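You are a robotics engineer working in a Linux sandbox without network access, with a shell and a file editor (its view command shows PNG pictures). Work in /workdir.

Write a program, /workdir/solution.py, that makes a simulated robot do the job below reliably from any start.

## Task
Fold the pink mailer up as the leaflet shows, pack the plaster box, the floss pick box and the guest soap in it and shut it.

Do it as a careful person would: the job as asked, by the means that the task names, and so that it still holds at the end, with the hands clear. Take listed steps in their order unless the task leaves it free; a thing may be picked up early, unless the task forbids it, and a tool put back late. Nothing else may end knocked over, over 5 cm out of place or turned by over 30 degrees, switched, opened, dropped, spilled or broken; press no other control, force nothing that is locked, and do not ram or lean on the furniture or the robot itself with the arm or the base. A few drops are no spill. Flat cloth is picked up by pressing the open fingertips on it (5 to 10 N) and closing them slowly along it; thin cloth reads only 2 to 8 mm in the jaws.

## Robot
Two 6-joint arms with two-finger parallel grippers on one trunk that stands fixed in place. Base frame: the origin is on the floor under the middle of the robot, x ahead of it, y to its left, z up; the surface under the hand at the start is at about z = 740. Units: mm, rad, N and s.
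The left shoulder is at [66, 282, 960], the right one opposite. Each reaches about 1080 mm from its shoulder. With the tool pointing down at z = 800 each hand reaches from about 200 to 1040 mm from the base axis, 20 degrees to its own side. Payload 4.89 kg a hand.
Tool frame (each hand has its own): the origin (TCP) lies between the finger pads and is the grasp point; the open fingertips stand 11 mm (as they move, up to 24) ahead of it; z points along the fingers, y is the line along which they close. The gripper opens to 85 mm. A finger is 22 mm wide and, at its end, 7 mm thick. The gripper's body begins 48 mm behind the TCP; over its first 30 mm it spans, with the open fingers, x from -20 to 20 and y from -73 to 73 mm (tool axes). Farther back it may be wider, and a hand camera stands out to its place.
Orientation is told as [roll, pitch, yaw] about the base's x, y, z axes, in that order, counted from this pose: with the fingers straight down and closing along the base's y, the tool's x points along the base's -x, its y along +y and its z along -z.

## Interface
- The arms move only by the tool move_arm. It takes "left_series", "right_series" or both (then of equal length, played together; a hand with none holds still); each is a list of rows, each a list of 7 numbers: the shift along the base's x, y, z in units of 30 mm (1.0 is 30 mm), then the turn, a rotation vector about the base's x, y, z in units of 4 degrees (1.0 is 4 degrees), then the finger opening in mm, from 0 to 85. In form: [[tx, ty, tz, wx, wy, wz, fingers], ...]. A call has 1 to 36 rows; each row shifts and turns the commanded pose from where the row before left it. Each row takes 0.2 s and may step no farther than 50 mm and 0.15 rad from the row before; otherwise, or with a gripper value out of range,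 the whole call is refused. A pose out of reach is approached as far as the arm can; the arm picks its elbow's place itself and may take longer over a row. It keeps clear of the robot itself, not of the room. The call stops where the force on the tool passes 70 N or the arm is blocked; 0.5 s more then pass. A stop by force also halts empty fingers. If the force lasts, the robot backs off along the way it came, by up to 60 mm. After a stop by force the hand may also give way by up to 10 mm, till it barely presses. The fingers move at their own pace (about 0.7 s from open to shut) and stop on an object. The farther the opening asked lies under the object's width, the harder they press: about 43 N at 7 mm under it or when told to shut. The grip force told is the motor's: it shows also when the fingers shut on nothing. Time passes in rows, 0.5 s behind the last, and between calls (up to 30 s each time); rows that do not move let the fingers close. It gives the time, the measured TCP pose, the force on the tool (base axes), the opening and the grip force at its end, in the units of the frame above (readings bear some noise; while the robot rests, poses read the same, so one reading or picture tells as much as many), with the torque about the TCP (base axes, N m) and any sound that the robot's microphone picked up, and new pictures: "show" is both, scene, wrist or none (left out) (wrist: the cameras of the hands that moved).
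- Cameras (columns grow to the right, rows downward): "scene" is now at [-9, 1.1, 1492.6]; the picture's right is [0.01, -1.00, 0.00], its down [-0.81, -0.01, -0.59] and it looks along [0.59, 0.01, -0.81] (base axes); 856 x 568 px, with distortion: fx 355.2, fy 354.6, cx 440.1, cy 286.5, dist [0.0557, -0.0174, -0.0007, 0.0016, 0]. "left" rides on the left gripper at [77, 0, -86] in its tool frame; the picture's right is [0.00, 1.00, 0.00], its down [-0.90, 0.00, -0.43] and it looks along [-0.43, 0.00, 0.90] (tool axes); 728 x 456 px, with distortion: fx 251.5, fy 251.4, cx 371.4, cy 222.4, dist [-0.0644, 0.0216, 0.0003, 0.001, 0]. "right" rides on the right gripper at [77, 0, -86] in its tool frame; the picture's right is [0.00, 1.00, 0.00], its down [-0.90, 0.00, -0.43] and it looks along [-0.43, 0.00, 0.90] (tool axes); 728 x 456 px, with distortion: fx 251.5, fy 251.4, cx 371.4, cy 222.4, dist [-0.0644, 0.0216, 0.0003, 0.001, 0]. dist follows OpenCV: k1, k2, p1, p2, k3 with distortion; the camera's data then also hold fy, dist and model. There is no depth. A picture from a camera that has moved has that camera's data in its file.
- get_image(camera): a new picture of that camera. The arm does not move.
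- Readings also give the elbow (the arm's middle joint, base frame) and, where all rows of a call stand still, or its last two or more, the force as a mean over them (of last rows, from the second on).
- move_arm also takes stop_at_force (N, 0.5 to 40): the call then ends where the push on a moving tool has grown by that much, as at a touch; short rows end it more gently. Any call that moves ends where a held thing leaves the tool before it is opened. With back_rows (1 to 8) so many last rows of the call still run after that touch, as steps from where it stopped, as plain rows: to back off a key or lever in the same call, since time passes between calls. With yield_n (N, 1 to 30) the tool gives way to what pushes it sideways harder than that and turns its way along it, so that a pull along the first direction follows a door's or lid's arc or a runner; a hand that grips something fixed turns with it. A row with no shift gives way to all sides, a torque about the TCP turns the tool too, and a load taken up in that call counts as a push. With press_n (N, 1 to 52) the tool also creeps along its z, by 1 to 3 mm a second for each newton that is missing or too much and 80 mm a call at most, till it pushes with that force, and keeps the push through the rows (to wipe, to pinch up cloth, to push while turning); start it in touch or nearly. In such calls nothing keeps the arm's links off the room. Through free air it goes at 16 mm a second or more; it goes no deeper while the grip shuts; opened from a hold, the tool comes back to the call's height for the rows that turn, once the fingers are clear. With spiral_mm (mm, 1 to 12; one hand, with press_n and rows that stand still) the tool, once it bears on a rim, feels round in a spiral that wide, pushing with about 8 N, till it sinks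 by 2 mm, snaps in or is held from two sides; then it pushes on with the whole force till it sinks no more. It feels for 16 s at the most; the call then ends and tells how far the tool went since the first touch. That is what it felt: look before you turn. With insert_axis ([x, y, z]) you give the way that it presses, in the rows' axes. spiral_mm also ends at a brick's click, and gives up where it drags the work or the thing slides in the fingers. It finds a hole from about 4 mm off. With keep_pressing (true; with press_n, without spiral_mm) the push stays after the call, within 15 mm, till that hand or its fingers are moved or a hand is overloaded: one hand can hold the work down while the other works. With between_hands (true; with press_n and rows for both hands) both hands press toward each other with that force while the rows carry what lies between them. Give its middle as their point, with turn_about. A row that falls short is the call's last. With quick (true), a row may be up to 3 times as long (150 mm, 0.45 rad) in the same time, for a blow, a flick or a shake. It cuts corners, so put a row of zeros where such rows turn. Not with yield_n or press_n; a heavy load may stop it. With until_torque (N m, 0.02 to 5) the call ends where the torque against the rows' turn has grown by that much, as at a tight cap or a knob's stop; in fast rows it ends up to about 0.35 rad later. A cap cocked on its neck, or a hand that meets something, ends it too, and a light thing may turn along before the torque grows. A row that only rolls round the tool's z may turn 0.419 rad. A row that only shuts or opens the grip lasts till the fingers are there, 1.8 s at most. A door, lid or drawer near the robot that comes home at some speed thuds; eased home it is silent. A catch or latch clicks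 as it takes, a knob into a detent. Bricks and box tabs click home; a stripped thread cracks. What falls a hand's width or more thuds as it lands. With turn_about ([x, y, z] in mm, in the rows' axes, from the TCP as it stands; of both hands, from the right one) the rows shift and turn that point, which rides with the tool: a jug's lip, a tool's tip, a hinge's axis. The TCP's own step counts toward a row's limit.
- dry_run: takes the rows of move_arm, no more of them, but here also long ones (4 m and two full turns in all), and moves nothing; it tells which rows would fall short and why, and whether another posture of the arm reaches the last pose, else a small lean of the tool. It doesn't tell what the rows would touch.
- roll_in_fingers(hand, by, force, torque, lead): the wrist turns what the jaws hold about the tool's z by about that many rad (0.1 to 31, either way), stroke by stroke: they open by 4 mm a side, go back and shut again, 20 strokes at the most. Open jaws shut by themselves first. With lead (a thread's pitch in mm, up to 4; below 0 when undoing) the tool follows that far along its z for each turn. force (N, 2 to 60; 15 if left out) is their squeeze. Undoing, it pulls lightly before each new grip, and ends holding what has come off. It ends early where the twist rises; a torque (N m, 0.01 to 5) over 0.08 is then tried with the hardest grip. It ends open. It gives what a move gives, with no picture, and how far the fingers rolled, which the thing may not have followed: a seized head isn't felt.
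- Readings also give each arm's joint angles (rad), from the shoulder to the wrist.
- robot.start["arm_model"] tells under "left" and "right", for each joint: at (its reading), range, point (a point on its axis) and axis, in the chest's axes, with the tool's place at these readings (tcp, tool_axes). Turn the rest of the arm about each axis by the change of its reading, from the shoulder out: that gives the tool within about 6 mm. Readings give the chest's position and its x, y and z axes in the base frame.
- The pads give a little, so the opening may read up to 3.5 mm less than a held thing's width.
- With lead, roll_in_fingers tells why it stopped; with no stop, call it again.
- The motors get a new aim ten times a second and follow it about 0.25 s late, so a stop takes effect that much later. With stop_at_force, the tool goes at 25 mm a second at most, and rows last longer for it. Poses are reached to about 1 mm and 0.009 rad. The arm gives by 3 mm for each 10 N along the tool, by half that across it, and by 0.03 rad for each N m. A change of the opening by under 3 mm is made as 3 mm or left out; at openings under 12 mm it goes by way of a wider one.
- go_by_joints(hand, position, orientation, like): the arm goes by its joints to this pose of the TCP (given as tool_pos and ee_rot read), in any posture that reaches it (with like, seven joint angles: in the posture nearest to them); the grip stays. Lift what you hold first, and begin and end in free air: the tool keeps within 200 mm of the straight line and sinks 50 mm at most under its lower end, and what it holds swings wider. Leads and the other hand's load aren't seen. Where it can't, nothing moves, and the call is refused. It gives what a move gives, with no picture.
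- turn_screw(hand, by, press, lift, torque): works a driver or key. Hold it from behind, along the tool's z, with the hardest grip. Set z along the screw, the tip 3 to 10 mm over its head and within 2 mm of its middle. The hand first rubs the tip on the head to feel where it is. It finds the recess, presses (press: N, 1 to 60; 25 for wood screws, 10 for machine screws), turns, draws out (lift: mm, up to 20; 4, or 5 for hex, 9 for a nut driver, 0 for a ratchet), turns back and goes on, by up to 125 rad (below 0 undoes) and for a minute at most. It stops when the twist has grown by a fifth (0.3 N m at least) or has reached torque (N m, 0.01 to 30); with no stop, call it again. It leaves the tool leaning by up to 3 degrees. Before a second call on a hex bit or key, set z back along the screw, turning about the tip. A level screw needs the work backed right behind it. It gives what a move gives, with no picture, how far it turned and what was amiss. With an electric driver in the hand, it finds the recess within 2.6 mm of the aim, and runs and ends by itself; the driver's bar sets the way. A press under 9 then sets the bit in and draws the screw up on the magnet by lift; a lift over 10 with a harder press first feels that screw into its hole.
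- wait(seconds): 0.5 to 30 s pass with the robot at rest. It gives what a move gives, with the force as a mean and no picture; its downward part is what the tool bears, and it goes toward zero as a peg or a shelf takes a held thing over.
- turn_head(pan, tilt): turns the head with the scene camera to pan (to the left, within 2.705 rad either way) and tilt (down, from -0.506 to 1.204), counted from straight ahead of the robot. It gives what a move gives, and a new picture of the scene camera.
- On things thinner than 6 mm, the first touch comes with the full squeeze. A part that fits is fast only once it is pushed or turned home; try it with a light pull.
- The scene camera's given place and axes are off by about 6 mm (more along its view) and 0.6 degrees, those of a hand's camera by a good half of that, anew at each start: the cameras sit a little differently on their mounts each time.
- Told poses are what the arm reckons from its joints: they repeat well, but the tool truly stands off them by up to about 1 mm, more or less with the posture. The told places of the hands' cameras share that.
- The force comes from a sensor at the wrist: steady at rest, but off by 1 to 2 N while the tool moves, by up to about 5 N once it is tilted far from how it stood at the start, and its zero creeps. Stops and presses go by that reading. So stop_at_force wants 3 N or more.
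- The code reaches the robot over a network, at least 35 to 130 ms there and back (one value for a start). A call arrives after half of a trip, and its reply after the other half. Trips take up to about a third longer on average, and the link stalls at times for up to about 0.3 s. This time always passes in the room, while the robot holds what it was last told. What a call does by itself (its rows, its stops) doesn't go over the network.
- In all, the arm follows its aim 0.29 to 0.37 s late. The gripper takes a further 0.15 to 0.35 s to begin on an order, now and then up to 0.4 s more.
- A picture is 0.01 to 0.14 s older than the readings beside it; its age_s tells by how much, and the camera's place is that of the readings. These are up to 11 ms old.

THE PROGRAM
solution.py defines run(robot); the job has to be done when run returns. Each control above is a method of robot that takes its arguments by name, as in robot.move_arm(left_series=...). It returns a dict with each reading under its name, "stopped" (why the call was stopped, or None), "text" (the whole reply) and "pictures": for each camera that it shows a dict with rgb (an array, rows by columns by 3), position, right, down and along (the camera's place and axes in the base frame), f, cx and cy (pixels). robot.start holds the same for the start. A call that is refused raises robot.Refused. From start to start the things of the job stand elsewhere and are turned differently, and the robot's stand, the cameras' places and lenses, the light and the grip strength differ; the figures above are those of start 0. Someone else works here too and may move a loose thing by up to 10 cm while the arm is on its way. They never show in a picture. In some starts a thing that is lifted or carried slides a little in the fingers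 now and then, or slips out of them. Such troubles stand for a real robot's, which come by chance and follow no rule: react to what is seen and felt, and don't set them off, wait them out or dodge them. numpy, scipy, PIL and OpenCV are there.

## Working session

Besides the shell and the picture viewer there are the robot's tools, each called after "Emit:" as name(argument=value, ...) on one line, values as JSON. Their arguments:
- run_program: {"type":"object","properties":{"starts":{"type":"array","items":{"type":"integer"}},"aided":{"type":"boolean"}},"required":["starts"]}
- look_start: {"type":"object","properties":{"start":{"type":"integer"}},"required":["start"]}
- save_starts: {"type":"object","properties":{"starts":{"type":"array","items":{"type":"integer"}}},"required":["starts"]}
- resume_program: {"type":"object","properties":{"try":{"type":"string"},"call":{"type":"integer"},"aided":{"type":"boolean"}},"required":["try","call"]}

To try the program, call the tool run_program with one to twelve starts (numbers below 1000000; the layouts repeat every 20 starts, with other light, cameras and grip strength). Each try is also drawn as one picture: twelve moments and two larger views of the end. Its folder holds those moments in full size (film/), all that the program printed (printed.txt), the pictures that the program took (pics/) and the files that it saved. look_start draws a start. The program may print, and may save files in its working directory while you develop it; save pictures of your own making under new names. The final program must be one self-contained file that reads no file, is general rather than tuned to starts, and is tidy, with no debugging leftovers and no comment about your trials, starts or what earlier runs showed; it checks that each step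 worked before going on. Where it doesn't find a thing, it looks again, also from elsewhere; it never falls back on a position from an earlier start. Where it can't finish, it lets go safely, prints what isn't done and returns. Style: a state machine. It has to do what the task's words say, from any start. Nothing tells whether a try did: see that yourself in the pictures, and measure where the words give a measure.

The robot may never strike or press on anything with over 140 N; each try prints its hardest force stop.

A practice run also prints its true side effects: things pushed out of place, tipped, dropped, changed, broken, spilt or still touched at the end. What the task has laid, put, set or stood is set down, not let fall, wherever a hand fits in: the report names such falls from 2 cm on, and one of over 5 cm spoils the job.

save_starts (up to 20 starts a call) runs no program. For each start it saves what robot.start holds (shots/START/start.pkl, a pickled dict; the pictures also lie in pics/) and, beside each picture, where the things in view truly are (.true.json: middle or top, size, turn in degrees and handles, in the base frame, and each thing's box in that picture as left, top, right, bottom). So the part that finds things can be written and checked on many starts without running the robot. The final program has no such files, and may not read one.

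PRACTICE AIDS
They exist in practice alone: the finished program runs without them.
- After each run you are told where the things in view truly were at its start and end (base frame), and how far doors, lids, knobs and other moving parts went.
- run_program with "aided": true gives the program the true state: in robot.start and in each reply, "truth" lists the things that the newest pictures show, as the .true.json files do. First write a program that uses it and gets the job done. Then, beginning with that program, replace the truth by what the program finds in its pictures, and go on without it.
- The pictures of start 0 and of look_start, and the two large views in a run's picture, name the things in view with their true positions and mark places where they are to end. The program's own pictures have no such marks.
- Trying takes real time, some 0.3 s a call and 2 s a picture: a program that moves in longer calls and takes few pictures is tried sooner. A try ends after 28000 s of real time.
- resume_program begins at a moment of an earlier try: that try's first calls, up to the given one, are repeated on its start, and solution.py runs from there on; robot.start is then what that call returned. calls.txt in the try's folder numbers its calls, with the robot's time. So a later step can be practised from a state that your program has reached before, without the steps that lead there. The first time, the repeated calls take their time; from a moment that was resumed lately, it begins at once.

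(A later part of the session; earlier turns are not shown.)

```bash
cd /workdir && ls && wc -l src/* dev/* && cat src/h_job.py
```

```text
dev
pics
runs
shots
solution.py
src
start0
    65 src/a_head.py
    74 src/b_model.py
   313 src/c_sight.py
    80 src/d_room.py
   108 src/e_arms.py
    78 src/f_track.py
   134 src/g_ways.py
   627 src/h_job.py
     3 dev/build.sh
    30 dev/clear.py
    75 dev/e13.py
   107 dev/e14.py
   146 dev/e15.py
   148 dev/e16.py
    58 dev/fake.py
    72 dev/fake2.py
    97 dev/hook.py
    38 dev/kin.py
     3 dev/last.sh
    26 dev/lib0.py
    61 dev/lib1.py
   114 dev/lib2.py
   125 dev/lib3.py
   151 dev/lib4.py
     5 dev/looks.py
    23 dev/model.py
    15 dev/mont.py
    20 dev/vis.py
  2796 total


# ---------------------------------------------------------------- the job

# name: colour and size, in the order of the stack
GOODS = {'plaster box': ('blue', vec(90, 50, 17)), 'floss pick box': ('green', vec(85, 48, 17)),
         'guest soap': ('yellow', vec(75, 46, 18))}
TRAY_FLOOR, GRASP_HEIGHT, CARRY_HEIGHT, PACKING_LEAN = 4, 4, 44, -7
LOOKOUTS = ((560, -230, 260), (640, -430, 260), (480, -60, 260), (420, -330, 260), (680, -100, 300))
PINNED = 'pinned'
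MOST_TRIES = 6


class Job:
    """The steps of the job. Each gives whether it was seen or felt to have worked."""

    def __init__(self, robot):
        self.robot, self.arms = robot, Arms(robot)
        self.mailer = Mailer(self.arms)
        self.overview = self.room = self.carried = None
        self.holding, self.goods, self.packed = {}, {}, []
        self.attempt = 0

    # -------- moving and holding

    def go(self, hand, *way, restarts=1, **options):
        poses = [self.mailer.pose(*part) if isinstance(part, Place) else part for part in way]
        return self.arms.move({hand: poses}, restarts, **options)

    def by(self, hand, shift, step=48):
        """The hand's present aim, shifted along the mailer's axes."""
        return Pose(self.arms.aim[hand].position + self.mailer.axes() @ shift, step=step)

    def withdraw(self, hand, *way):
        """Go to a place in the open, and make sure there that the aim is where the hand is."""
        self.go(hand, *way)
        self.arms.trail[hand] = []
        if np.linalg.norm(self.arms.measured(hand).position - self.arms.aim[hand].position) > 2.5:
            self.arms.sync(hand)

    def release(self, hand):
        if self.holding.get(hand) == PINNED:
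            del self.holding[hand]
            aim = self.arms.aim[hand]
            self.withdraw(hand, self.by(hand, 25 * Z), Pose(aim.position + 25 * Z - 150 * aim.axes[:, 2]))
            self.arms.sync(hand)
        elif hand in self.holding:
            way = HOLDS[self.holding.pop(hand)].way
            loosen = [Pose(opening=way[0].opening), STAY, STAY] if way[0].opening > way[-1].opening else []
            self.withdraw(hand, *loosen, self.by(hand, Z * (120 - self.mailer.local(self.arms.tip(hand))[2])))
            self.arms.sync(hand)
            self.withdraw(hand, *[place for place in way[::-1] if place.tip[2] > 100])

    def retire(self, hand):
        """Let go of the mailer and go to the hand's place of rest."""
        self.release(hand)
        if np.linalg.norm(self.mailer.pose(*rest(hand)).position - self.arms.aim[hand].position) > 25:
            self.withdraw(hand, rest(hand))

    def hold(self, name):
        """See to it that the mailer is held down in this way."""
        hand, force, way = HOLDS[name]
        for _ in range(4):
            astray = np.linalg.norm((self.mailer.local(self.arms.tip(hand)) - way[-1].tip)[:2])
            if self.holding.get(hand) == name and astray < 14:
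                if hand in self.arms.pressing or not self.arms.press(hand, force):
                    return
            else:
                self.release(hand)
                self.go(hand, *way)
                self.holding[hand], self.arms.trail[hand] = name, []
                self.arms.press(hand, force)
                self.look({'front': 90} if name == 'front' else ())
        raise Trouble('the mailer cannot be held down')

    def on_card(self, hand, spot, height=0, back=0):
        """The pose with the shut fingers at this height above a spot of flat card, and drawn back from there."""
        tip = self.mailer.point(vec(*spot[:2], height))
        axes = within_reach(hand, tip, [attitude(0, lean, 35 * SIDE[hand]) for lean in range(26)])
        return Pose(tip + Z * half_finger(axes, Z) - axes[:, 2] * (tip_ahead(0) + back), axes, 0)

    def pin(self):
        """See to it that each hand presses lightly on its side wall, which lies flat."""
        spots = {hand: vec(0, 150 * side) for hand, side in SIDE.items()}
        for _ in range(4):
            if all(self.holding.get(hand) == PINNED and
                   (np.abs(self.mailer.local(self.arms.tip(hand))[:2] - spots[hand]) < (40, 28)).all() for hand in HANDS):
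                return
            for hand in HANDS:
                self.release(hand)
            self.arms.move({hand: [self.on_card(hand, spots[hand], *step) for step in ((28, 150), (28, 0), (8, 0))]
                            for hand in HANDS})
            self.holding = dict.fromkeys(HANDS, PINNED)
            self.arms.move(dict.fromkeys(HANDS, [STAY] * 5), press_n=10, insert_axis=[0, 0, -1])
            self.look()
        raise Trouble('the mailer cannot be held down')

    def look(self, expected=()):
        """Look at the mailer; if it doesn't show well, look again with the free hands elsewhere."""
        if not self.mailer.look(expected):
            for hand in HANDS:
                if hand not in self.holding and not (hand == RIGHT and self.carried):
                    self.withdraw(hand, shifted(rest(hand), -40, 40 * SIDE[hand], 70))
            if not self.mailer.look({name: self.mailer[name] for name in PANELS if name in self.mailer.loose}):
                raise Trouble('the mailer is not to be seen')

    # -------- finding the blank and making room

    def find_blank(self):
        if self.overview:
            self.arms.move({hand: [Pose(vec(560, 480 * side, 1060), DOWN)] for hand, side in SIDE.items()})
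            self.arms.call('turn_head', pan=(0.1, 0.4, -0.3)[self.attempt % 3], tilt=0.95)
            self.overview = self.mailer.picture('scene')
        else:
            self.overview = Picture('scene', self.robot.start['pictures']['scene'], self.mailer.mount)
            self.overview.learn_table(self.mailer.point(np.zeros(3)))
        state, match = TopView(self.overview, TABLE_GUESS).find_blank()
        if match < 0.6:
            return False
        self.mailer.state = state
        return True

    def measure_blank(self):
        """Look at the blank from several sides and feel its height. That also calibrates the cameras."""
        mailer, pictures = self.mailer, [self.overview]
        centre = vec(max(mailer['x'], 460), np.clip(mailer['y'], 50, 300), mailer['z'])
        for yaw, lean, height in ((75, 15, 210), (-75, 15, 190), (0, 0, 260)):
            self.arms.move({hand: [Pose(centre + (0, 175 * side, height), attitude(yaw * side, 0, lean * side), 0)]
                            for hand, side in SIDE.items()})
            pictures += [mailer.picture(hand) for hand in HANDS]
        doubt = {'x': 15, 'y': 15, 'yaw': 4}
        mailer.state = fit_mailer(pictures, mailer.state, {**doubt, 'z': 8}, (25, 16, 9, 4, 2.5), True)[0]
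        votes = [picture.votes(panel_frames(mailer.state)) for picture in pictures]
        if any(wrong > 0.3 * right + 10 for right, wrong in votes) or sum(votes)[0] < 500:
            mailer.mount.update({camera: np.zeros(6) for camera in CAMERAS})
            return False
        surveyed = mailer.state
        self.pin()
        height = np.mean([self.arms.tip(hand)[2] - half_finger(self.arms.aim[hand].axes, Z) for hand in HANDS])
        surveyed = fit_mailer(pictures, {**surveyed, 'z': height}, doubt, (4, 2.5), True)[0]
        mailer.state['z'] = height
        self.room = Room(TopView(self.overview, height), surveyed)
        self.goods = {name: self.spot(self.overview, name) for name in GOODS}
        return True

    def suits(self, need, slack=0):
        here = vec(self.mailer['x'], self.mailer['y'])
        return abs(wrapped(self.mailer['yaw'])) < 4 + slack / 3 and self.room.margin(need, here[None])[0] > -slack

    def slide(self, site, force):
        """Slide the mailer to the site: with a hand on each flat side wall, or by the left one if it stands."""
        mailer, standing = self.mailer, self.mailer['left wall'] == 90
        if standing:
            self.hold('left wall')
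            self.retire(RIGHT)
        else:
            self.pin()
        start = vec(mailer['x'], mailer['y'], wrapped(mailer['yaw']))
        spots = {hand: mailer.local(self.arms.tip(hand)) for hand in self.holding}
        ways = {hand: [] for hand in spots}
        for goal in self.room.route(mailer.state, site):
            count = int(max(np.linalg.norm((goal - start)[:2]) / 12, abs(goal - start)[2] / 2.5)) + 1
            for x, y, yaw in np.linspace(start, goal, count + 1)[1:]:
                mailer.state.update(x=x, y=y, yaw=yaw)
                for hand, way in ways.items():
                    way.append(mailer.pose(*HOLDS['left wall'].way[-1]) if standing else self.on_card(hand, spots[hand]))
            start = goal
        self.arms.move(ways, press_n=force, insert_axis=[0, 0, -1])
        self.look()

    def make_room(self, *needs, slack=0):
        """Slide the mailer to where the first of these needs is met, unless it is met already."""
        mailer = self.mailer
        if not self.suits(needs[0], slack):
            site = self.room.best_site(needs)
            for force in range(12, 27, 2):
                self.slide(site, force)
                astray = np.linalg.norm(site - (mailer['x'], mailer['y']))
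                if self.suits(needs[0], -3) or (astray < 8 + slack and abs(wrapped(mailer['yaw'])) < 4):
                    break
            else:
                raise Trouble('the mailer does not slide')
        for hand in HANDS:
            if self.holding.get(hand) == PINNED:
                self.release(hand)

    # -------- raising the front and the back

    def lift(self, hand, hinge, out, length, push, to):
        """Push on the free edge of a flat panel and carry it up by friction. It gives whether it came along."""
        arms, outward = self.arms, self.mailer.axes() @ out
        start = hinge + out * (length + half_finger(DOWN, out) + 6)
        self.go(hand, *(Place(start + Z * height, DOWN) for height in (110, 14, 4)))
        self.go(hand, self.by(hand, -9 * Z, 0.7), stop_at_force=4)
        ground, bias = arms.aim[hand].position[2], arms.force(hand) @ outward
        self.go(hand, self.by(hand, 0.7 * Z), STAY, self.by(hand, 0.7 * Z - 4 * out, 4),
                self.by(hand, 0.5 * Z - 8.5 * out, 1.5), STAY, STAY, restarts=0)
        for _ in range(6):
            force, rise = arms.force(hand) @ outward - bias, arms.measured(hand).position[2] - ground
            if force > push - 2 or rise > 2.2:
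                break
            advance = 3.5 if force < 2.5 else min((push - force) / 2.3, 4)
            sink = (rise - 0.5) * (1 + min(advance * 2.3 / max(force, 3), 1)) if rise > 0.9 else 0
            self.go(hand, self.by(hand, -advance * out - sink * Z, 2), STAY, STAY, restarts=0)
        preload = (arms.measured(hand).position - arms.aim[hand].position) @ outward
        pivot = arms.aim[hand].position + outward * (preload - length)
        angles = np.arange(3, to + 1, 4)
        radii = length - np.interp(angles, [24, 50], [preload, min(preload, 3.5)])
        self.go(hand, *(Pose(pivot + (outward * cos(angle) + Z * sin(angle)) * radius)
                        for angle, radius in zip(angles, radii)), STAY, restarts=0)
        carried = arms.force(hand) @ outward - bias > 1.8
        self.go(hand, self.by(hand, 8 * out, 3), self.by(hand, 40 * out), Place(start + Z * 120, DOWN))
        return carried

    def lift_flap(self):
        if self.mailer['flap'] < 15:
            self.make_room('flap', 'front', 'fold', slack=4 * self.attempt)
            self.hold('floor')
            carried = self.lift(LEFT, vec(258, -35, 0), X, 71, min(13 + 2 * self.attempt, 19), 60)
            self.withdraw(LEFT, Place(vec(150, 200, 150), attitude(0, 0, 25)))
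            self.look({'flap': 27 if carried else 0})
        return self.mailer['flap'] >= 15

    def lift_front(self, only_if_handy=False):
        if self.mailer['front'] < 12:
            if only_if_handy and not self.suits('front'):
                return True
            self.make_room('front', 'fold', slack=4 * self.attempt)
            self.hold('floor')
            self.go(LEFT, Place(vec(-60, 170, 130), DOWN))
            carried = self.lift(LEFT, vec(-61.5, -35, 0), -X, 77.5, min(18 + 1.5 * self.attempt, 22), 52)
            self.withdraw(LEFT, Place(vec(-60, 170, 130), DOWN), rest(LEFT))
            self.look({'front': 20 if carried else 0})
        return self.mailer['front'] >= 12

    def raise_back(self):
        """Take the flap from below and swing the back, the lid and the flap up as one."""
        def behind(angle):
            return behind_panel(vec(61.5, -60, MID_CARD), X, np.interp(angle, [7, 30], [257, 260]), DOWN, angle,
                                np.interp(angle, [7, 30, 150], [26, 30, 18]))

        if self.mailer['back'] < 35:
            self.make_room('flap', 'front', 'fold', slack=12)
            self.hold('flat wall')
            self.go(LEFT, *(Place(vec(*tip), DOWN) for tip in ((346, -60, 120), (346, -60, 40), (345, -60, 6))),
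                    *map(behind, (7, 9, 12, 16, 21, 27, *range(34, 131, 8), 136)), STAY)
            self.withdraw(LEFT, *map(behind, range(126, 65, -11)), Place(vec(230, 0, 260), DOWN),
                          Place(vec(210, 230, 230), DOWN), rest(LEFT))
            self.look({'back': 52, 'flap': self.mailer['flap']})
            self.mailer.loose.add('lid')
        return self.mailer['back'] >= 35

    def fold_back(self):
        """Fold the back so far over that it springs back to upright."""
        def behind(angle):
            axes = attitude(-90, np.interp(angle, [70, 130], [45, 20]))
            return behind_panel(vec(61.5, 0, MID_CARD), X, 62, axes, angle, 0, step=20)

        if self.mailer['back'] < 82:
            self.make_room('fold', slack=4 * self.attempt)
            self.hold('flat wall')
            self.go(LEFT, Place(vec(200, 230, 220), attitude(-45, 10)), Place(vec(240, 0, 200), attitude(-90, 15)),
                    Place(vec(200, 0, 110), attitude(-90, 40)), *map(behind, range(45, 136, 10)),
                    *map(behind, np.linspace(141, min(158 + 3 * self.attempt, 166), 6)), STAY)
            self.arms.call('wait', seconds=7 + 2 * self.attempt)
            self.withdraw(LEFT, *map(behind, (150, 142, 125, 105, 85, 70)), Place(vec(170, 90, 130), attitude(-90, 30)),
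                          Place(vec(130, 230, 170), attitude(-60, 10)), rest(LEFT))
< truncated lines 306-366 >
...DE[hand], hand + ' lining'
        if self.mailer[name] < 11:
            self.hold_for_side(hand)
            carried = self.lift(hand, vec(0, 178.5 * side, 0), side * Y, 79.5, min(11 + 2 * self.attempt, 17), 56)
            self.look({name: 18 if carried else 0})
        return self.mailer[name] >= 11

    def roll_wall(self, hand):
        """Swing a side wall up by its lining, roll the lining over the ears and pinch the two together."""
        side = SIDE[hand]
        ridge = vec(-18, 95.5 * side, 78.5)

        def behind(angle):
            axes = attitude(0, 0, side * np.interp(angle, [9, 69], [35, 0]))
            return behind_panel(vec(-18, 98.5 * side, MID_CARD), side * Y, 156, axes, angle,
                                np.interp(angle, [9, 16, 60, 88], [15, 24, 26, 38]), np.interp(angle, [50, 82], [0, 50]))

        def rolling(angle):
            return round_crease(ridge, -Z, -side * Y, DOWN, np.interp(angle, [70, 180], [38, 62]), angle, 4.5, 0, 50)

        if self.mailer[hand + ' wall'] > 25:
            raise Trouble(f'the {hand} wall stands half raised')
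        self.hold_for_side(hand)
        self.go(hand, Place(vec(0, 280 * side, 110), DOWN), Place(vec(-9, 285 * side, 45), attitude(0, 0, 20 * side)),
                Place(vec(-18, 278 * side, 8), attitude(0, 0, 35 * side)),
                *map(behind, (9, 12, 16, 21, 27, *range(34, 83, 8), 88)))
        self.go(hand, *map(rolling, (*range(15, 91, 12), *range(96, 170, 8))), Place(ridge - 61 * Z, DOWN, 14),
                *[Place(ridge - 61 * Z, DOWN)] * 4)
        if 6.5 < self.arms.measured(hand).opening < 13:
            self.holding[hand] = hand + ' wall'
            self.mailer.fasten({hand + ' wall': 90, hand + ' ridge': 90, hand + ' lining': 90,
                                hand + ' back ear': 90, hand + ' front ear': 90})
            return True
        self.withdraw(hand, Pose(opening=50), STAY, STAY, self.by(hand, 170 * Z), rest(hand))
        self.look({hand + ' wall': 10, hand + ' lining': 30})
        return False

    def lock_wall(self, hand):
        """Ease the pinch and press on the ridge with the palm until the tabs click into the floor."""
        arms, pinch = self.arms, HOLDS[hand + ' wall'].way[-1]
        clicks = arms.clicks
        if self.attempt:
            self.go(hand, Pose(opening=40), STAY, STAY, self.by(hand, 25 * Z))
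            arms.sync(hand)
            self.look()
            self.go(hand, *[pinch] * 4)
        position = np.r_[arms.measured(hand).position[:2], arms.aim[hand].position[2]]
        self.go(hand, Pose(position, opening=(9.5, 9, 10)[self.attempt % 3]), *[STAY] * 4)
        for _ in range(6):
            if hand in arms.pressing:
                arms.call('wait', seconds=1.5)
            else:
                arms.press(hand, 52, 4)
            if arms.clicks > clicks:
                break
        else:
            return False
        arms.trail[hand] = []
        if hand == LEFT:
            self.go(hand, Pose(opening=0), STAY, STAY)
        self.mailer.state['front'] = 90
        self.look()
        return True

    # -------- packing

    def spot(self, picture, name, guess=None):
        """A good's foot and yaw, or None. It is sought where it was, and then in the whole picture."""
        colour, size = GOODS[name]
        height = self.mailer['z'] + TRAY_FLOOR
        for thorough in ([False] if guess else []) + [True]:
            middle = TopView(picture, height + size[2]).find_patch(colour) if thorough else guess[0][:2]
            if middle is not None:
                foot, yaw, match = fit_block(picture, size, vec(*middle, height), 20)
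                if match > 0.7:
                    return foot, yaw
        return None

    def search_good(self, name):
        """Look for a good from one place after another."""
        for x, y, height in LOOKOUTS:
            below = vec(x, y, self.mailer['z'])
            self.withdraw(RIGHT, self.by(RIGHT, Z * max(below[2] + 200 - self.arms.tip(RIGHT)[2], 0)),
                          Pose(below + Z * height, DOWN))
            for camera in (RIGHT, 'scene'):
                found = self.spot(self.mailer.picture(camera, below), name)
                if found:
                    return found
        return None

    def grasp(self, name, height, opening):
        """The pose above a good's foot. It leans out as far as a place near the arm's own axis asks."""
        foot, yaw = self.goods[name]
        present = np.degrees(np.arctan2(*-self.arms.aim[RIGHT].axes[1::-1, 0]))
        middle = np.clip(present, -15, 30)
        yaw = middle + wrapped(yaw - middle, 180)
        axes = within_reach(RIGHT, foot, [turn(Z, yaw) @ attitude(0, lean) for lean in range(PACKING_LEAN, 19)])
        return Pose(foot + Z * height - axes[:, 2] * tip_ahead(GOODS[name][1][1]), axes, opening)

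    def pick(self, name):
        if name in self.packed:
            return True
        arms, width = self.arms, GOODS[name][1][1]
        self.release(RIGHT)
        self.make_room('fold', slack=40)
        self.retire(LEFT)
        self.goods[name] = self.goods[name] or self.search_good(name)
        if not self.goods[name]:
            raise Trouble(f'the {name} is not to be seen')
        for height in (120, 38, 38, 38):
            self.withdraw(RIGHT, self.grasp(name, height, width + 18))
            before = self.goods[name]
            self.goods[name] = now = self.spot(self.mailer.picture(RIGHT, before[0]), name, before)
            if not now:
                return False
            if height < 100 and np.linalg.norm(now[0] - before[0]) < 6 and abs(wrapped(now[1] - before[1], 180)) < 6:
                break
        down = self.grasp(name, GRASP_HEIGHT, width + 18)
        if not self.go(RIGHT, self.grasp(name, 28, width + 18), down._replace(step=5), stop_at_force=6):
            for squeeze in (1.5, 4.5):
                self.go(RIGHT, Pose(opening=width - squeeze), STAY)
                if self.gripping():
                    break
            if self.gripping() and not self.go(RIGHT, self.by(RIGHT, CARRY_HEIGHT * Z, 15), restarts=0) and self.gripping():
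                self.carried = name
                return True
        self.withdraw(RIGHT, Pose(opening=width + 18), STAY, self.by(RIGHT, 80 * Z))
        return False

    def gripping(self):
        return self.arms.reading['right_finger_force'] > 7

    def shows_in_box(self, name):
        """Whether the right hand, above the box, sees this good's colour in it."""
        picture = self.mailer.picture(RIGHT)
        rim = np.array([self.mailer.point(vec(u, v, 60)) for u in range(-55, 56, 3) for v in range(-85, 86, 3)])
        return 9 * sample(picture.coloured(GOODS[name][0]), picture.project(rim)).sum() > 300

    def place(self, name):
        """Carry a good over the right wall and set it down on the stack."""
        if name in self.packed:
            return True
        size, axes = GOODS[name][1], attitude(0, PACKING_LEAN)
        tilt = np.degrees(np.arcsin(self.arms.aim[RIGHT].axes[2, 0])) - PACKING_LEAN
        height = CARD + sum(GOODS[other][1][2] for other in self.packed) + GRASP_HEIGHT + size[0] / 2 * abs(sin(tilt))

        def at(u, v, w, step=35):
            return self.mailer.pose(vec(u, v, w), axes, size[1], step=step)._replace(opening=None)

        def carry(*way):
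            return not self.go(RIGHT, *way, restarts=0) and self.gripping()

        if carry(at(-10, -250, TRAY_FLOOR + GRASP_HEIGHT + CARRY_HEIGHT)):
            self.look()
            if carry(at(-10, -200, 105), at(-8, 0, 105), at(3, 0, height + 22)):
                self.go(RIGHT, at(3, 0, height + 7, 4), at(3, 0, height - 8, 1.2), restarts=0, stop_at_force=4)
        self.carried = self.goods[name] = None
        _, v, w = self.mailer.local(self.arms.tip(RIGHT))
        self.withdraw(RIGHT, Pose(opening=size[1] + 14), STAY, self.by(RIGHT, vec(-10, 0, 125 - w), 30))
        if v > -200:
            self.go(RIGHT, at(-10, 0, 125))
            if self.shows_in_box(name):
                self.packed.append(name)
            self.withdraw(RIGHT, at(-20, -200, 150, 48))
        return name in self.packed

    # -------- shutting

    def hold_ridge(self, hand):
        self.hold(hand + ' ridge')
        self.release(LEFT if hand == RIGHT else RIGHT)

    def fold_flap(self):
        if self.mailer['flap'] < 40:
            self.make_room('fold', slack=30)
        self.hold_ridge(LEFT)
        start, beyond = max(self.mailer['flap'], 30), min(132 + 5 * self.attempt, 145)
        self.go(RIGHT, Place(vec(-40, -170, 200), DOWN, 45), Place(vec(-30, -140, 300), attitude(-40), 45),
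                over_flap(start, 50, 60), over_flap(start, 50, 2), over_flap(start), STAY, STAY,
                *map(over_flap, np.arange(start + 8, 95, 8)), *map(over_flap, np.linspace(102, beyond, 5)), STAY)
        self.withdraw(RIGHT, *map(over_flap, (110, 90, 70)), over_flap(60, 14, 40),
                      Place(vec(0, -160, 290), attitude(-90, 0, -15), 60), beside_lid(RIGHT))
        self.look({'flap': 70})
        return self.mailer['flap'] >= 52

    def fold_wing(self, hand):
        side, name = SIDE[hand], hand + ' wing'

        def folding(angle, radius=48):
            crease = vec(61.5, 87 * side, 122)
            return round_crease(crease, -side * Y, -X, attitude(90 * side, 0, 72 * side), radius, angle, MID_CARD, 8, 60)

        self.hold_ridge(LEFT if hand == RIGHT else RIGHT)
        self.go(hand, beside_lid(hand), shifted(folding(-25, 50), 0, 60 * side, 15), folding(-25, 50),
                *map(folding, range(-12, 80, 13)), *map(folding, np.linspace(92, 174, 7)), *[STAY] * (1 + 10 * self.attempt))
        self.withdraw(hand, folding(140), folding(115, 45), folding(95, 42), shifted(folding(95, 42), 0, 85 * side, 30),
                      beside_lid(hand))
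        self.look({name: 90})
        return self.mailer[name] >= 75

    def shut_lid(self):
        """Swing the lid down with the flap held in, so that it passes inside the front, and press it home."""
        self.hold_ridge(RIGHT)
        lid, tucked = np.clip(self.mailer['lid'], 0, 45), 114 + 2 * self.attempt
        flap = np.clip(self.mailer['flap'] - 8, 45, 80)
        self.go(LEFT, beside_lid(LEFT), Place(vec(0, 165, 300), attitude(90), 60), astride_lid(lid, flap, 52, 50),
                *(astride_lid(lid, angle, np.interp(angle, [70, 110], [52, 47])) for angle in np.linspace(flap, tucked, 6)),
                STAY, *(astride_lid(angle, tucked) for angle in (*np.arange(lid + 6, 49, 6), 52, 56, 60, 63)), STAY)
        self.go(LEFT, astride_lid(63, tucked, wide=85), STAY, STAY, *map(on_lid, (67, 72, 77, 82, 86, 89)), STAY,
                shifted(on_lid(89), 0, 0, -8)._replace(step=2), STAY, STAY, STAY)
        self.withdraw(LEFT, self.by(LEFT, 20 * Z, 8), self.by(LEFT, 110 * Z), Place(vec(-60, 200, 190), attitude(90, 0, 25), 85))
        self.look({'lid': 90, 'flap': 89})
        return self.is_shut()

    def is_shut(self):
        return self.mailer['lid'] >= 84

    def stand_clear(self):
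        for hand in HANDS:
            self.retire(hand)
        self.arms.call('wait', seconds=2)
        self.look({'lid': self.mailer['lid']})
        return self.is_shut()

    def let_go(self):
        """Set down what is carried and take both hands off the mailer."""
        if self.carried:
            self.go(RIGHT, self.by(RIGHT, -110 * Z, 3), stop_at_force=4)
            self.go(RIGHT, Pose(opening=70), STAY, STAY, self.by(RIGHT, 120 * Z))
        for hand in HANDS:
            self.release(hand)


# ---------------------------------------------------------------- the state machine

# A state that works leads to the one below it; one that fails is tried again, or leads back.
State = namedtuple('State', 'step arguments back', defaults=((), None))
STATES = {
    'find the blank': State(Job.find_blank),
    'measure the blank': State(Job.measure_blank, back='find the blank'),
    'lift the flap': State(Job.lift_flap),
    'lift the front if it lies handy': State(Job.lift_front, (True,)),
    'raise the back': State(Job.raise_back, back='lift the flap'),
    'lift the front': State(Job.lift_front),
    'fold the back up': State(Job.fold_back),
    'fold the front up': State(Job.fold_front, back='lift the front'),
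    'fold the left back ear in': State(Job.fold_ear, (LEFT, 'back')),
    'square the back': State(Job.square_back),
    'fold the left front ear in': State(Job.fold_ear, (LEFT, 'front')),
    'lift the left lining': State(Job.lift_lining, (LEFT,)),
    'roll the left wall': State(Job.roll_wall, (LEFT,), 'lift the left lining'),
    'lock the left wall': State(Job.lock_wall, (LEFT,)),
    'fold the right back ear in': State(Job.fold_ear, (RIGHT, 'back')),
    'fold the right front ear in': State(Job.fold_ear, (RIGHT, 'front')),
    'lift the right lining': State(Job.lift_lining, (RIGHT,)),
    'roll the right wall': State(Job.roll_wall, (RIGHT,), 'lift the right lining'),
    'lock the right wall': State(Job.lock_wall, (RIGHT,)),
    'pick the plaster box': State(Job.pick, ('plaster box',)),
    'pack the plaster box': State(Job.place, ('plaster box',), 'pick the plaster box'),
    'pick the floss pick box': State(Job.pick, ('floss pick box',)),
    'pack the floss pick box': State(Job.place, ('floss pick box',), 'pick the floss pick box'),
    'pick the guest soap': State(Job.pick, ('guest soap',)),
    'pack the guest soap': State(Job.place, ('guest soap',), 'pick the guest soap'),
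    'fold the flap': State(Job.fold_flap),
    'fold the right wing': State(Job.fold_wing, (RIGHT,)),
    'fold the left wing': State(Job.fold_wing, (LEFT,)),
    'shut the lid': State(Job.shut_lid),
    'stand clear': State(Job.stand_clear, back='shut the lid')}


def enter(job, name):
    """Run one state. If a hand runs into something, it backs out and the state has failed."""
    try:
        return STATES[name].step(job, *STATES[name].arguments)
    except Stalled as stall:
        job.arms.back_out(stall.args)
        job.look({crease: job.mailer[crease] for crease in PANELS if crease in job.mailer.loose})
        return False


def run(robot):
    job, names, failures, index = Job(robot), list(STATES), Counter(), 0
    try:
        while index < len(names):
            name, back = names[index], STATES[names[index]].back
            job.attempt = failures[name]
            if enter(job, name):
                index += 1
                continue
            failures[name] += 1
            if failures[name] == MOST_TRIES:
                raise Trouble(f'it failed {MOST_TRIES} times to {name}')
            index = names.index(back or name)
        print('The mailer is folded, packed and shut.')
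    except (Trouble, Stalled, robot.Refused) as trouble:
        try:
            job.let_go()
        except (Stalled, robot.Refused):
            print('A hand could not be taken clear.')
        print(f'Stopped: {trouble}. Not done: {", ".join(names[index:])}.')
```

```bash
cd /workdir && cat src/a_head.py src/b_model.py src/e_arms.py src/g_ways.py
```

```text
"""Fold a roll-end mailer, pack three goods in it and shut it.

The program is a state machine (see STATES at the end). Most places are given in the mailer's
frame: the origin lies on the table under the middle of its floor, u points to the lid, v to the
left and w up. Lengths are in mm and angles in degrees.
"""
import re
from collections import Counter, namedtuple

import cv2
import numpy as np
from scipy.spatial.transform import Rotation

X, Y, Z = np.eye(3)
LEFT, RIGHT = 'left', 'right'
HANDS = (LEFT, RIGHT)
SIDE = {LEFT: 1, RIGHT: -1}
DOWN = np.diag([-1.0, 1.0, -1.0])
TABLE_GUESS = 740.0


class Trouble(Exception):
    """The job cannot be finished."""


class Stalled(Exception):
    """A move ran into something."""


# ---------------------------------------------------------------- geometry

def vec(*values):
    return np.array(values, float)


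def sin(angle):
    return np.sin(np.radians(angle))


def cos(angle):
    return np.cos(np.radians(angle))


def turn(axis, angle):
    """The rotation matrix of a turn about an axis."""
    x, y, z = np.asarray(axis, float) / np.linalg.norm(axis)
    cross = np.array([[0, -z, y], [z, 0, -x], [-y, x, 0]])
    return np.eye(3) + sin(angle) * cross + (1 - cos(angle)) * cross @ cross


def wrapped(angle, period=360):
    return (angle + period / 2) % period - period / 2


def attitude(yaw=0, lean_u=0, lean_v=0):
    """Tool axes: fingers down, turned by yaw, then the wrist leant over towards +u and +v."""
    axes = turn(Z, yaw) @ DOWN
    lean = np.hypot(lean_u, lean_v)
    return axes if lean < 1e-6 else turn([-lean_v, lean_u, 0], lean) @ axes


def tip_ahead(opening):
    """How far the fingertips stand ahead of the TCP."""
    return np.sqrt(57.5 ** 2 - (opening / 2 - 5.5) ** 2) - 33


# ---------------------------------------------------------------- the mailer

CARD = 3.0


def mirrored(half, signs=(1, -1)):
    return half + [(signs[0] * u, signs[1] * v) for u, v in half[::-1]]


def mailer_panels():
    """name: (parent, point on the crease, axis of the crease, outline in the flat blank)."""
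    panels = {
        'floor': (None, None, None, mirrored([(-61.5, 98.5), (61.5, 98.5)])),
        'front': ('floor', (-61.5, 0), (0, 1),
                  mirrored([(-128, 0), (-131, 8), (-139, 11), (-139, 95), (-61.5, 95)])),
        'back': ('floor', (61.5, 0), (0, -1), mirrored([(61.5, 95), (138.5, 95)])),
        'lid': ('back', (138.5, 0), (0, -1), mirrored([(138.5, 87), (258, 87)])),
        'flap': ('lid', (258, 0), (0, -1),
                 mirrored([(258, 83), (307, 83), (318, 79.5), (325.5, 72), (329, 61)]))}
    ear = [(63.5, 95), (63.5, 148), (67.5, 152), (120, 152), (134, 127), (136.5, 95)]
    wing = [(140, 87), (145, 110), (158, 127), (175, 144), (190, 155), (227, 155), (251, 87)]
    wall = mirrored([(62.5, 98.5), (62.5, 175.5)], (-1, 1))
    ridge = mirrored([(58.5, 175.5), (58.5, 181.5)], (-1, 1))
    lining = mirrored([(58.5, 181.5), (55, 256.5), (44, 256.5), (43, 259), (22, 259), (21, 256.5)], (-1, 1))
    for hand, side in SIDE.items():
        for name, parent, crease, outline in (
                ('back ear', 'back', 95, ear),
                ('front ear', 'front', 95, [(-u, v) for u, v in ear]),
                ('wing', 'lid', 87, wing),
                ('wall', 'floor', 98.5, wall),
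                ('ridge', hand + ' wall', 175.5, ridge),
                ('lining', hand + ' ridge', 181.5, lining)):
            panels[hand + ' ' + name] = (parent, (0, side * crease), (side, 0),
                                         [(u, side * v) for u, v in outline])
    return panels


def rim_points(outline, pitch=4.0):
    """Points all round an outline, with the way along it and the way out of it at each."""
    corners = np.array(outline, float)
    points, ways = [], []
    for a, b in zip(corners, np.roll(corners, -1, 0)):
        length = np.linalg.norm(b - a)
        if length > 0.1:
            count = max(1, round(length / pitch))
            points += [a + (b - a) * (i + 0.5) / count for i in range(count)]
            ways += [(b - a) / length] * count
    points, ways = np.pad(points, ((0, 0), (0, 1))), np.pad(ways, ((0, 0), (0, 1)))
    sense = np.sign(np.cross(points, ways)[:, 2].sum())
    return points + Z * CARD / 2, ways, sense * np.cross(ways, Z)


PANELS = mailer_panels()
RIMS = {name: rim_points(panel[3]) for name, panel in PANELS.items()}


def panel_frames(state):
    """For each panel the turn and shift that take it from the flat blank to the base frame.

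    A state holds the place of the floor (x, y, z, yaw) and the angles of the creases.
    """
    frames = {'floor': (turn(Z, state['yaw']), vec(state['x'], state['y'], state['z']))}
    for name, (parent, point, axis, _) in PANELS.items():
        if parent:
            axes, shift = frames[parent]
            fold, point = turn([*axis, 0], state[name]), vec(*point, CARD / 2)
            frames[name] = (axes @ fold, shift + axes @ (point - fold @ point))
    return frames


def flat_state(x, y, z, yaw):
    return {'x': x, 'y': y, 'z': z, 'yaw': yaw, **{name: 0.0 for name in PANELS if name != 'floor'}}



# ---------------------------------------------------------------- the arms

# What is None stays as it was; step is the longest row on the way there.
Pose = namedtuple('Pose', 'position axes opening step', defaults=(None, None, None, 48.0))
STAY = Pose()


class Arms:
    """Takes the hands through poses and keeps the latest readings."""

    def __init__(self, robot):
        self.robot, self.reading = robot, robot.start
        self.aim = {hand: self.measured(hand) for hand in HANDS}
        self.trail = {hand: [] for hand in HANDS}
        self.pressing, self.clicks = {}, 0

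    def call(self, control, **arguments):
        reply = getattr(self.robot, control)(**arguments)
        self.reading = {**self.reading, **reply}
        self.clicks += sum(line.count('click') for line in reply.get('text', '').splitlines() if line.startswith('heard'))
        return reply

    def measured(self, hand):
        axes = Rotation.from_euler('xyz', self.reading[hand + '_ee_rot']).as_matrix() @ DOWN
        return Pose(vec(*self.reading[hand + '_tool_pos']), axes, float(np.clip(self.reading[hand + '_opening'], 0, 85)))

    def tip(self, hand):
        pose = self.measured(hand)
        return pose.position + pose.axes[:, 2] * tip_ahead(pose.opening)

    def force(self, hand):
        return vec(*self.reading[hand + '_force'])

    def sync(self, hand):
        self.aim[hand] = self.measured(hand)._replace(opening=self.aim[hand].opening)

    def stations(self, hand, way):
        """The way cut up into one pose for each row."""
        last, stations = self.aim[hand], []
        for pose in way:
            pose = Pose(*(old if new is None else new for old, new in zip(last, pose)))
            shift, spin = pose.position - last.position, Rotation.from_matrix(pose.axes @ last.axes.T).as_rotvec()
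            count = int(np.ceil(max(1, np.linalg.norm(shift) / pose.step, np.linalg.norm(spin) / 0.148)))
            stations += [Pose(last.position + shift * share, Rotation.from_rotvec(spin * share).as_matrix() @ last.axes,
                              pose.opening) for share in np.arange(1, count + 1) / count]
            last = pose
        return stations

    def row(self, hand, station):
        last, self.aim[hand] = self.aim[hand], station
        spin = Rotation.from_matrix(station.axes @ last.axes.T).as_rotvec(degrees=True)
        return [float(value) for value in (*(station.position - last.position) / 30, *spin / 4, station.opening)]

    def move(self, ways, restarts=1, **options):
        """Take each hand along its way. It gives 'touch' or 'lost' if that ended the move."""
        plans = {hand: self.stations(hand, way) for hand, way in ways.items()}
        length = max(map(len, plans.values()))
        for hand, plan in plans.items():
            plan += plan[-1:] * (length - len(plan))
            self.pressing.pop(hand, None)
        for first in range(0, length, 36):
            series = {hand + '_series': [self.row(hand, station) for station in plan[first:first + 36]]
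                      for hand, plan in plans.items()}
            why = self.call('move_arm', **series, **options)['stopped'] or ''
            stop = re.search(r'row (\d+)', why)
            reached = first + (int(stop[1]) - 1 if stop else 0 if why else 36)
            for hand, plan in plans.items():
                self.trail[hand] += plan[first:reached]
                if why or 'press_n' in options:
                    self.aim[hand] = self.aim[hand]._replace(position=self.measured(hand).position)
            if 'as was asked' in why:
                return 'touch'
            if why:
                return self.go_on(plans, reached, 'held thing' in why, restarts, options)
        return None

    def go_on(self, plans, reached, lost, restarts, options):
        """Take up a move that was cut short, because something left the fingers or by force."""
        for hand in plans:
            self.sync(hand)
        if lost and not restarts:
            return 'lost'
        if not lost:
            for hand, force in list(self.pressing.items()):
                self.sync(hand)
                self.press(hand, force)
            if not restarts:
                raise Stalled(*plans)
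            reached, restarts = max(reached - 2, 0), restarts - 1
        ways = {hand: plan[reached:] for hand, plan in plans.items()}
        return self.move(ways, restarts, **options)

    def press(self, hand, force, rows=3):
        """Press down, and keep the push up until that hand is moved again."""
        stop = self.move({hand: [STAY] * rows}, 0, press_n=force, insert_axis=[0, 0, -1], keep_pressing=True)
        if not stop:
            self.pressing[hand] = force
        return stop

    def back_out(self, hands):
        """Go back the way that these hands came since they were last in the open."""
        self.move({hand: [pose._replace(position=pose.position + 2 * Z) for pose in self.trail[hand][::-1]] + [STAY]
                   for hand in hands}, 2)
        for hand in hands:
            self.trail[hand] = []
            self.sync(hand)


# ---------------------------------------------------------------- places for the fingers

# A Place is a pose in the mailer's frame, told by the fingertips (see Mailer.pose).
Place = namedtuple('Place', 'tip axes opening offset step', defaults=(0, 0, 48))
Hold = namedtuple('Hold', 'hand force way')
FINGER_WIDTH, FINGER_THICKNESS = 22, 7
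MID_CARD = CARD / 2
ARM_AXIS, WRIST_LENGTH, LEAST_REACH = {LEFT: vec(60, 420), RIGHT: vec(60, -420)}, 242, 283


def within_reach(hand, tip, attitudes):
    """The first of these attitudes that keeps the wrist far enough from the arm's first axis."""
    for axes in attitudes:
        if np.linalg.norm((tip - WRIST_LENGTH * axes[:, 2])[:2] - ARM_AXIS[hand]) > LEAST_REACH:
            break
    return axes


def rest(hand):
    side = SIDE[hand]
    return Place(vec(20, 220 * side, 170), attitude(0, 0, 30 * side))


def beside_ears(hand):
    side = SIDE[hand]
    return Place(vec(0, 225 * side, 50), attitude(90 * side, 0, 55 * side))


def beside_lid(hand):
    side = SIDE[hand]
    return Place(vec(45, 215 * side, 230), attitude(90 * side, 0, 35 * side), 60)


def shifted(place, *shift):
    return place._replace(tip=place.tip + shift, step=48)


def half_finger(axes, way):
    """How far the shut fingers reach from their middle in this direction."""
    return FINGER_WIDTH / 2 * abs(axes[:, 0] @ way) + FINGER_THICKNESS * abs(axes[:, 1] @ way)


def behind_panel(hinge, out, length, axes, angle, depth, opening=0, step=48):
    """A finger bears on the outside of a panel that stands at this angle, depth short of its end."""
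    along, normal = out * cos(angle) + Z * sin(angle), out * sin(angle) - Z * cos(angle)
    up_tool = -axes[:, 2]
    tip = hinge + MID_CARD * normal + (length * along - depth * up_tool if up_tool @ normal < 0
                                       else (length - depth) * along)
    flat, edge = axes[:, 1] @ out, axes[:, 0] @ out
    if abs(flat) > abs(edge):
        return Place(tip, axes, opening, -np.sign(flat) * (opening / 2 + FINGER_THICKNESS), step)
    return Place(tip + np.sign(edge) * axes[:, 0] * FINGER_WIDTH / 2, axes, opening, 0, step)


def round_crease(crease, inward, normal, axes, radius, angle, half_thickness, least, wide):
    """One finger folds a panel round its crease, while the other backs the panel that bears it."""
    along = -radius * cos(angle) - half_thickness * sin(angle)
    across = radius * sin(angle) - half_thickness * cos(angle) - FINGER_THICKNESS * np.clip((100 - angle) / 20, 0, 1)
    opening = max(across + half_thickness, least) + np.interp(angle, [105, 125], [12, 0])
    opening = float(np.clip(max(opening, wide) if angle < 90 else opening, 0, 85))
    tip = crease + inward * (along - FINGER_WIDTH / 2 * abs(axes[:, 0] @ inward)) + normal * across
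    return Place(tip, axes, opening, np.sign(axes[:, 1] @ normal) * opening / 2)


def forward(angle):
    """The direction that is tipped from upright towards the front by this angle."""
    return vec(-sin(angle), 0, cos(angle))


def outside(angle):
    """The outer normal of the lid or the flap when it runs along forward(angle)."""
    return vec(cos(angle), 0, sin(angle))


LID_CREASE, LID_LENGTH, FLAP_LENGTH = vec(61.5, 0, 78.5), 119.5, 71


def over_flap(angle, opening=14, higher=0):
    """The right hand has the flap's free edge between its fingers, with the lid upright."""
    lean = np.interp(angle, [30, 100], [0, 25])
    edge = LID_CREASE + (0, -30, LID_LENGTH) + FLAP_LENGTH * forward(angle) + MID_CARD * outside(angle)
    depth = (14 if angle - lean < 90 else 21) / np.tan(np.radians(angle - lean))
    return Place(edge + 5 * outside(lean) - forward(lean) * (depth - higher), attitude(-90, -lean), opening, 0, 25)


def astride_lid(lid, flap, radius=47, higher=0, wide=None):
    """The left hand has one finger behind the lid and the other on the outside of the flap."""
    lean = np.interp(lid, [0, 55], [0, 20])
    axes, jaws, crease = attitude(90, -lean), outside(lean), LID_CREASE + 15 * Y
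    on_flap = crease + LID_LENGTH * forward(lid) + radius * forward(lid + flap) + MID_CARD * outside(lid + flap)
    opening = (crease + MID_CARD * outside(lid) - on_flap) @ outside(lid) / (jaws @ outside(lid))
    if wide:
        return Place(on_flap + jaws * (opening - wide / 2), axes, wide, 0, 20)
    on_flap = on_flap + jaws * FINGER_THICKNESS * max(90 - lid - flap + lean, 0) / 30
    opening = float(min(opening + np.interp(flap, [85, 105], [10, 0]), 85))
    return Place(on_flap + jaws * opening / 2 + forward(lean) * higher, axes, opening, 0, 20)


def on_lid(lid):
    """The open left hand bears on the lid with its rear finger."""
    spot = LID_CREASE + 15 * Y + np.interp(lid, [63, 85], [76, 100]) * forward(lid) + MID_CARD * outside(lid)
    return Place(spot - 42.5 * outside(20), attitude(90, -20), 85, 0, 12)


def holds():
    """The ways to hold the mailer down. Each begins in the open, and the hand presses at its end."""
    def on_card(force, u, v, axes, *first):
        low = half_finger(axes, Z) + CARD
        return Hold(RIGHT, force, [Place(vec(*tip), axes) for tip in (*first, (u, v, low + 15), (u, v, low + 3))])

    on_front = Place(vec(-61.5, -60, 45), attitude(90))
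    table = {
        'floor': on_card(52, 30, -45, attitude(0, 0, -30), (10, -150, 130), (30, -45, 60)),
        'flat wall': on_card(38, 0, -160, attitude(0, 0, -42), (0, -170, 120)),
        'front': Hold(RIGHT, 28, [
            Place(vec(-20, -200, 120), attitude(20, 0, -30), 50), Place(vec(-75, -160, 130), attitude(60, 0, -10), 50),
            Place(vec(-66, -60, 120), attitude(90), 50), Place(vec(-65, -60, 45), attitude(90), 50),
            on_front._replace(opening=20), *[on_front] * 4])}
    for hand, side in SIDE.items():
        on_wall = Place(vec(-18, 95.5 * side, 17.5), attitude())
        table[hand + ' wall'] = Hold(hand, 25, [
            Place(vec(-30, 190 * side, 150), attitude(0, 0, 15 * side), 45), Place(vec(-25, 100 * side, 120), attitude(), 45),
            on_wall._replace(opening=45), *[on_wall] * 4])
        axes = attitude(-90 * side, 0, 25 * side)
        on_ridge = Place(vec(-18, 100 * side, 80) + 6 * axes[:, 0], axes, 56)
        table[hand + ' ridge'] = Hold(hand, 32, [
            Place(vec(-30, 220 * side, 150), attitude(0, 0, 30 * side), 56), shifted(on_ridge, 0, 45 * side, 50),
            shifted(on_ridge, 0, 0, 18), shifted(on_ridge, 0, 0, 5)])
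    return table


HOLDS = holds()
```

```bash
cd /workdir && sed -n 240,345p src/h_job.py
```

```text
                                np.interp(angle, [7, 30, 150], [26, 30, 18]))

        if self.mailer['back'] < 35:
            self.make_room('flap', 'front', 'fold', slack=12)
            self.hold('flat wall')
            self.go(LEFT, *(Place(vec(*tip), DOWN) for tip in ((346, -60, 120), (346, -60, 40), (345, -60, 6))),
                    *map(behind, (7, 9, 12, 16, 21, 27, *range(34, 131, 8), 136)), STAY)
            self.withdraw(LEFT, *map(behind, range(126, 65, -11)), Place(vec(230, 0, 260), DOWN),
                          Place(vec(210, 230, 230), DOWN), rest(LEFT))
            self.look({'back': 52, 'flap': self.mailer['flap']})
            self.mailer.loose.add('lid')
        return self.mailer['back'] >= 35

    def fold_back(self):
        """Fold the back so far over that it springs back to upright."""
        def behind(angle):
            axes = attitude(-90, np.interp(angle, [70, 130], [45, 20]))
            return behind_panel(vec(61.5, 0, MID_CARD), X, 62, axes, angle, 0, step=20)

        if self.mailer['back'] < 82:
            self.make_room('fold', slack=4 * self.attempt)
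            self.hold('flat wall')
            self.go(LEFT, Place(vec(200, 230, 220), attitude(-45, 10)), Place(vec(240, 0, 200), attitude(-90, 15)),
                    Place(vec(200, 0, 110), attitude(-90, 40)), *map(behind, range(45, 136, 10)),
                    *map(behind, np.linspace(141, min(158 + 3 * self.attempt, 166), 6)), STAY)
            self.arms.call('wait', seconds=7 + 2 * self.attempt)
            self.withdraw(LEFT, *map(behind, (150, 142, 125, 105, 85, 70)), Place(vec(170, 90, 130), attitude(-90, 30)),
                          Place(vec(130, 230, 170), attitude(-60, 10)), rest(LEFT))
            self.look({'back': 90, 'left back ear': -20, 'right back ear': -20})
        return self.mailer['back'] >= 82

    def fold_front(self):
        def behind(angle):
            return behind_panel(vec(-61.5, -70, MID_CARD), -X, 77.5, DOWN, angle, 16)

        self.make_room('fold', slack=12)
        self.hold('flat wall')
        tips = (-80, 200, 150), (-168, -40, 90), (-168, -70, 50), (-168, -70, 8)
        self.go(LEFT, *(Place(vec(*tip), DOWN) for tip in tips), *map(behind, (*range(16, 130, 10), 134)),
                *map(behind, np.linspace(141, min(152 + 3 * self.attempt, 160), 5)), STAY)
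        self.arms.call('wait', seconds=4 + 2 * self.attempt)
        self.withdraw(LEFT, *map(behind, (147, 140, 125, 105, 85, 72)), Place(vec(-105, -50, 120), DOWN),
                      Place(vec(-90, 130, 130), DOWN), beside_ears(LEFT))
        self.look({'front': 86, 'left front ear': -11, 'right front ear': -11})
        return self.mailer['front'] >= 74

    # -------- the ears and the side walls

    def hold_for_side(self, hand):
        """The other hand holds the mailer down while this one works on its side."""
        self.make_room('fold', slack=20)
        self.hold('front' if hand == LEFT else 'left wall')
        self.release(hand)

    def fold_ear(self, hand, end):
        side, name, outward = SIDE[hand], f'{hand} {end} ear', 1 if end == 'back' else -1

        def behind(angle, radius=42):
            axes = turn(Z, side * outward * np.interp(angle, [70, 150], [0, 15])) @ attitude(90 * side, 0, 57 * side)
            along, normal = vec(-outward * sin(angle), side * cos(angle), 0), vec(outward * cos(angle), side * sin(angle), 0)
            crease = vec(63.5 * outward, 95 * side, 20)
            return Place(crease + radius * along + normal * (MID_CARD + half_finger(axes, normal)), axes)

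        self.hold_for_side(hand)
        start = np.clip(self.mailer[name] - 14 - 6 * self.attempt, -55, -32)
        self.go(hand, beside_ears(hand), shifted(behind(start, 46), 0, 52 * side, 14), behind(start, 46),
                *map(behind, np.linspace(start + 16, 162, 13)), STAY, STAY, STAY)
        self.withdraw(hand, behind(135), behind(100), shifted(behind(100), 0, 85 * side, 20), beside_ears(hand))
        self.look({'back': self.mailer['back'], name: 85})
        return self.mailer[name] >= 45

    def square_back(self):
        """Folding its ear pushes the back out; the side wall only rolls over the ear if it is upright."""
        axes = attitude(90, 48, 22)

        def behind(angle):
            return behind_panel(vec(61.5, 70, MID_CARD), X, 56, axes, angle, 0, step=10)

        if self.mailer['back'] < 87:
            self.hold_for_side(LEFT)
            way = [beside_ears(LEFT), Place(vec(100, 215, 60), attitude(90, 25, 45)), Place(vec(125, 155, 62), axes),
                   Place(vec(110, 75, 57), axes), behind(76)]
            self.go(LEFT, *way, behind(94 + 8 * self.attempt), STAY, STAY)
            self.withdraw(LEFT, *way[::-1])
            self.look({'back': 90})
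        return self.mailer['back'] >= 85

    def lift_lining(self, hand):
        side, name = SIDE[hand], hand + ' lining'
        if self.mailer[name] < 11:
            self.hold_for_side(hand)
            carried = self.lift(hand, vec(0, 178.5 * side, 0), side * Y, 79.5, min(11 + 2 * self.attempt, 17), 56)
            self.look({name: 18 if carried else 0})
        return self.mailer[name] >= 11

    def roll_wall(self, hand):
        """Swing a side wall up by its lining, roll the lining over the ears and pinch the two together."""
        side = SIDE[hand]
        ridge = vec(-18, 95.5 * side, 78.5)

        def behind(angle):
            axes = attitude(0, 0, side * np.interp(angle, [9, 69], [35, 0]))
            return behind_panel(vec(-18, 98.5 * side, MID_CARD), side * Y, 156, axes, angle,
                                np.interp(angle, [9, 16, 60, 88], [15, 24, 26, 38]), np.interp(angle, [50, 82], [0, 50]))

        def rolling(angle):
```

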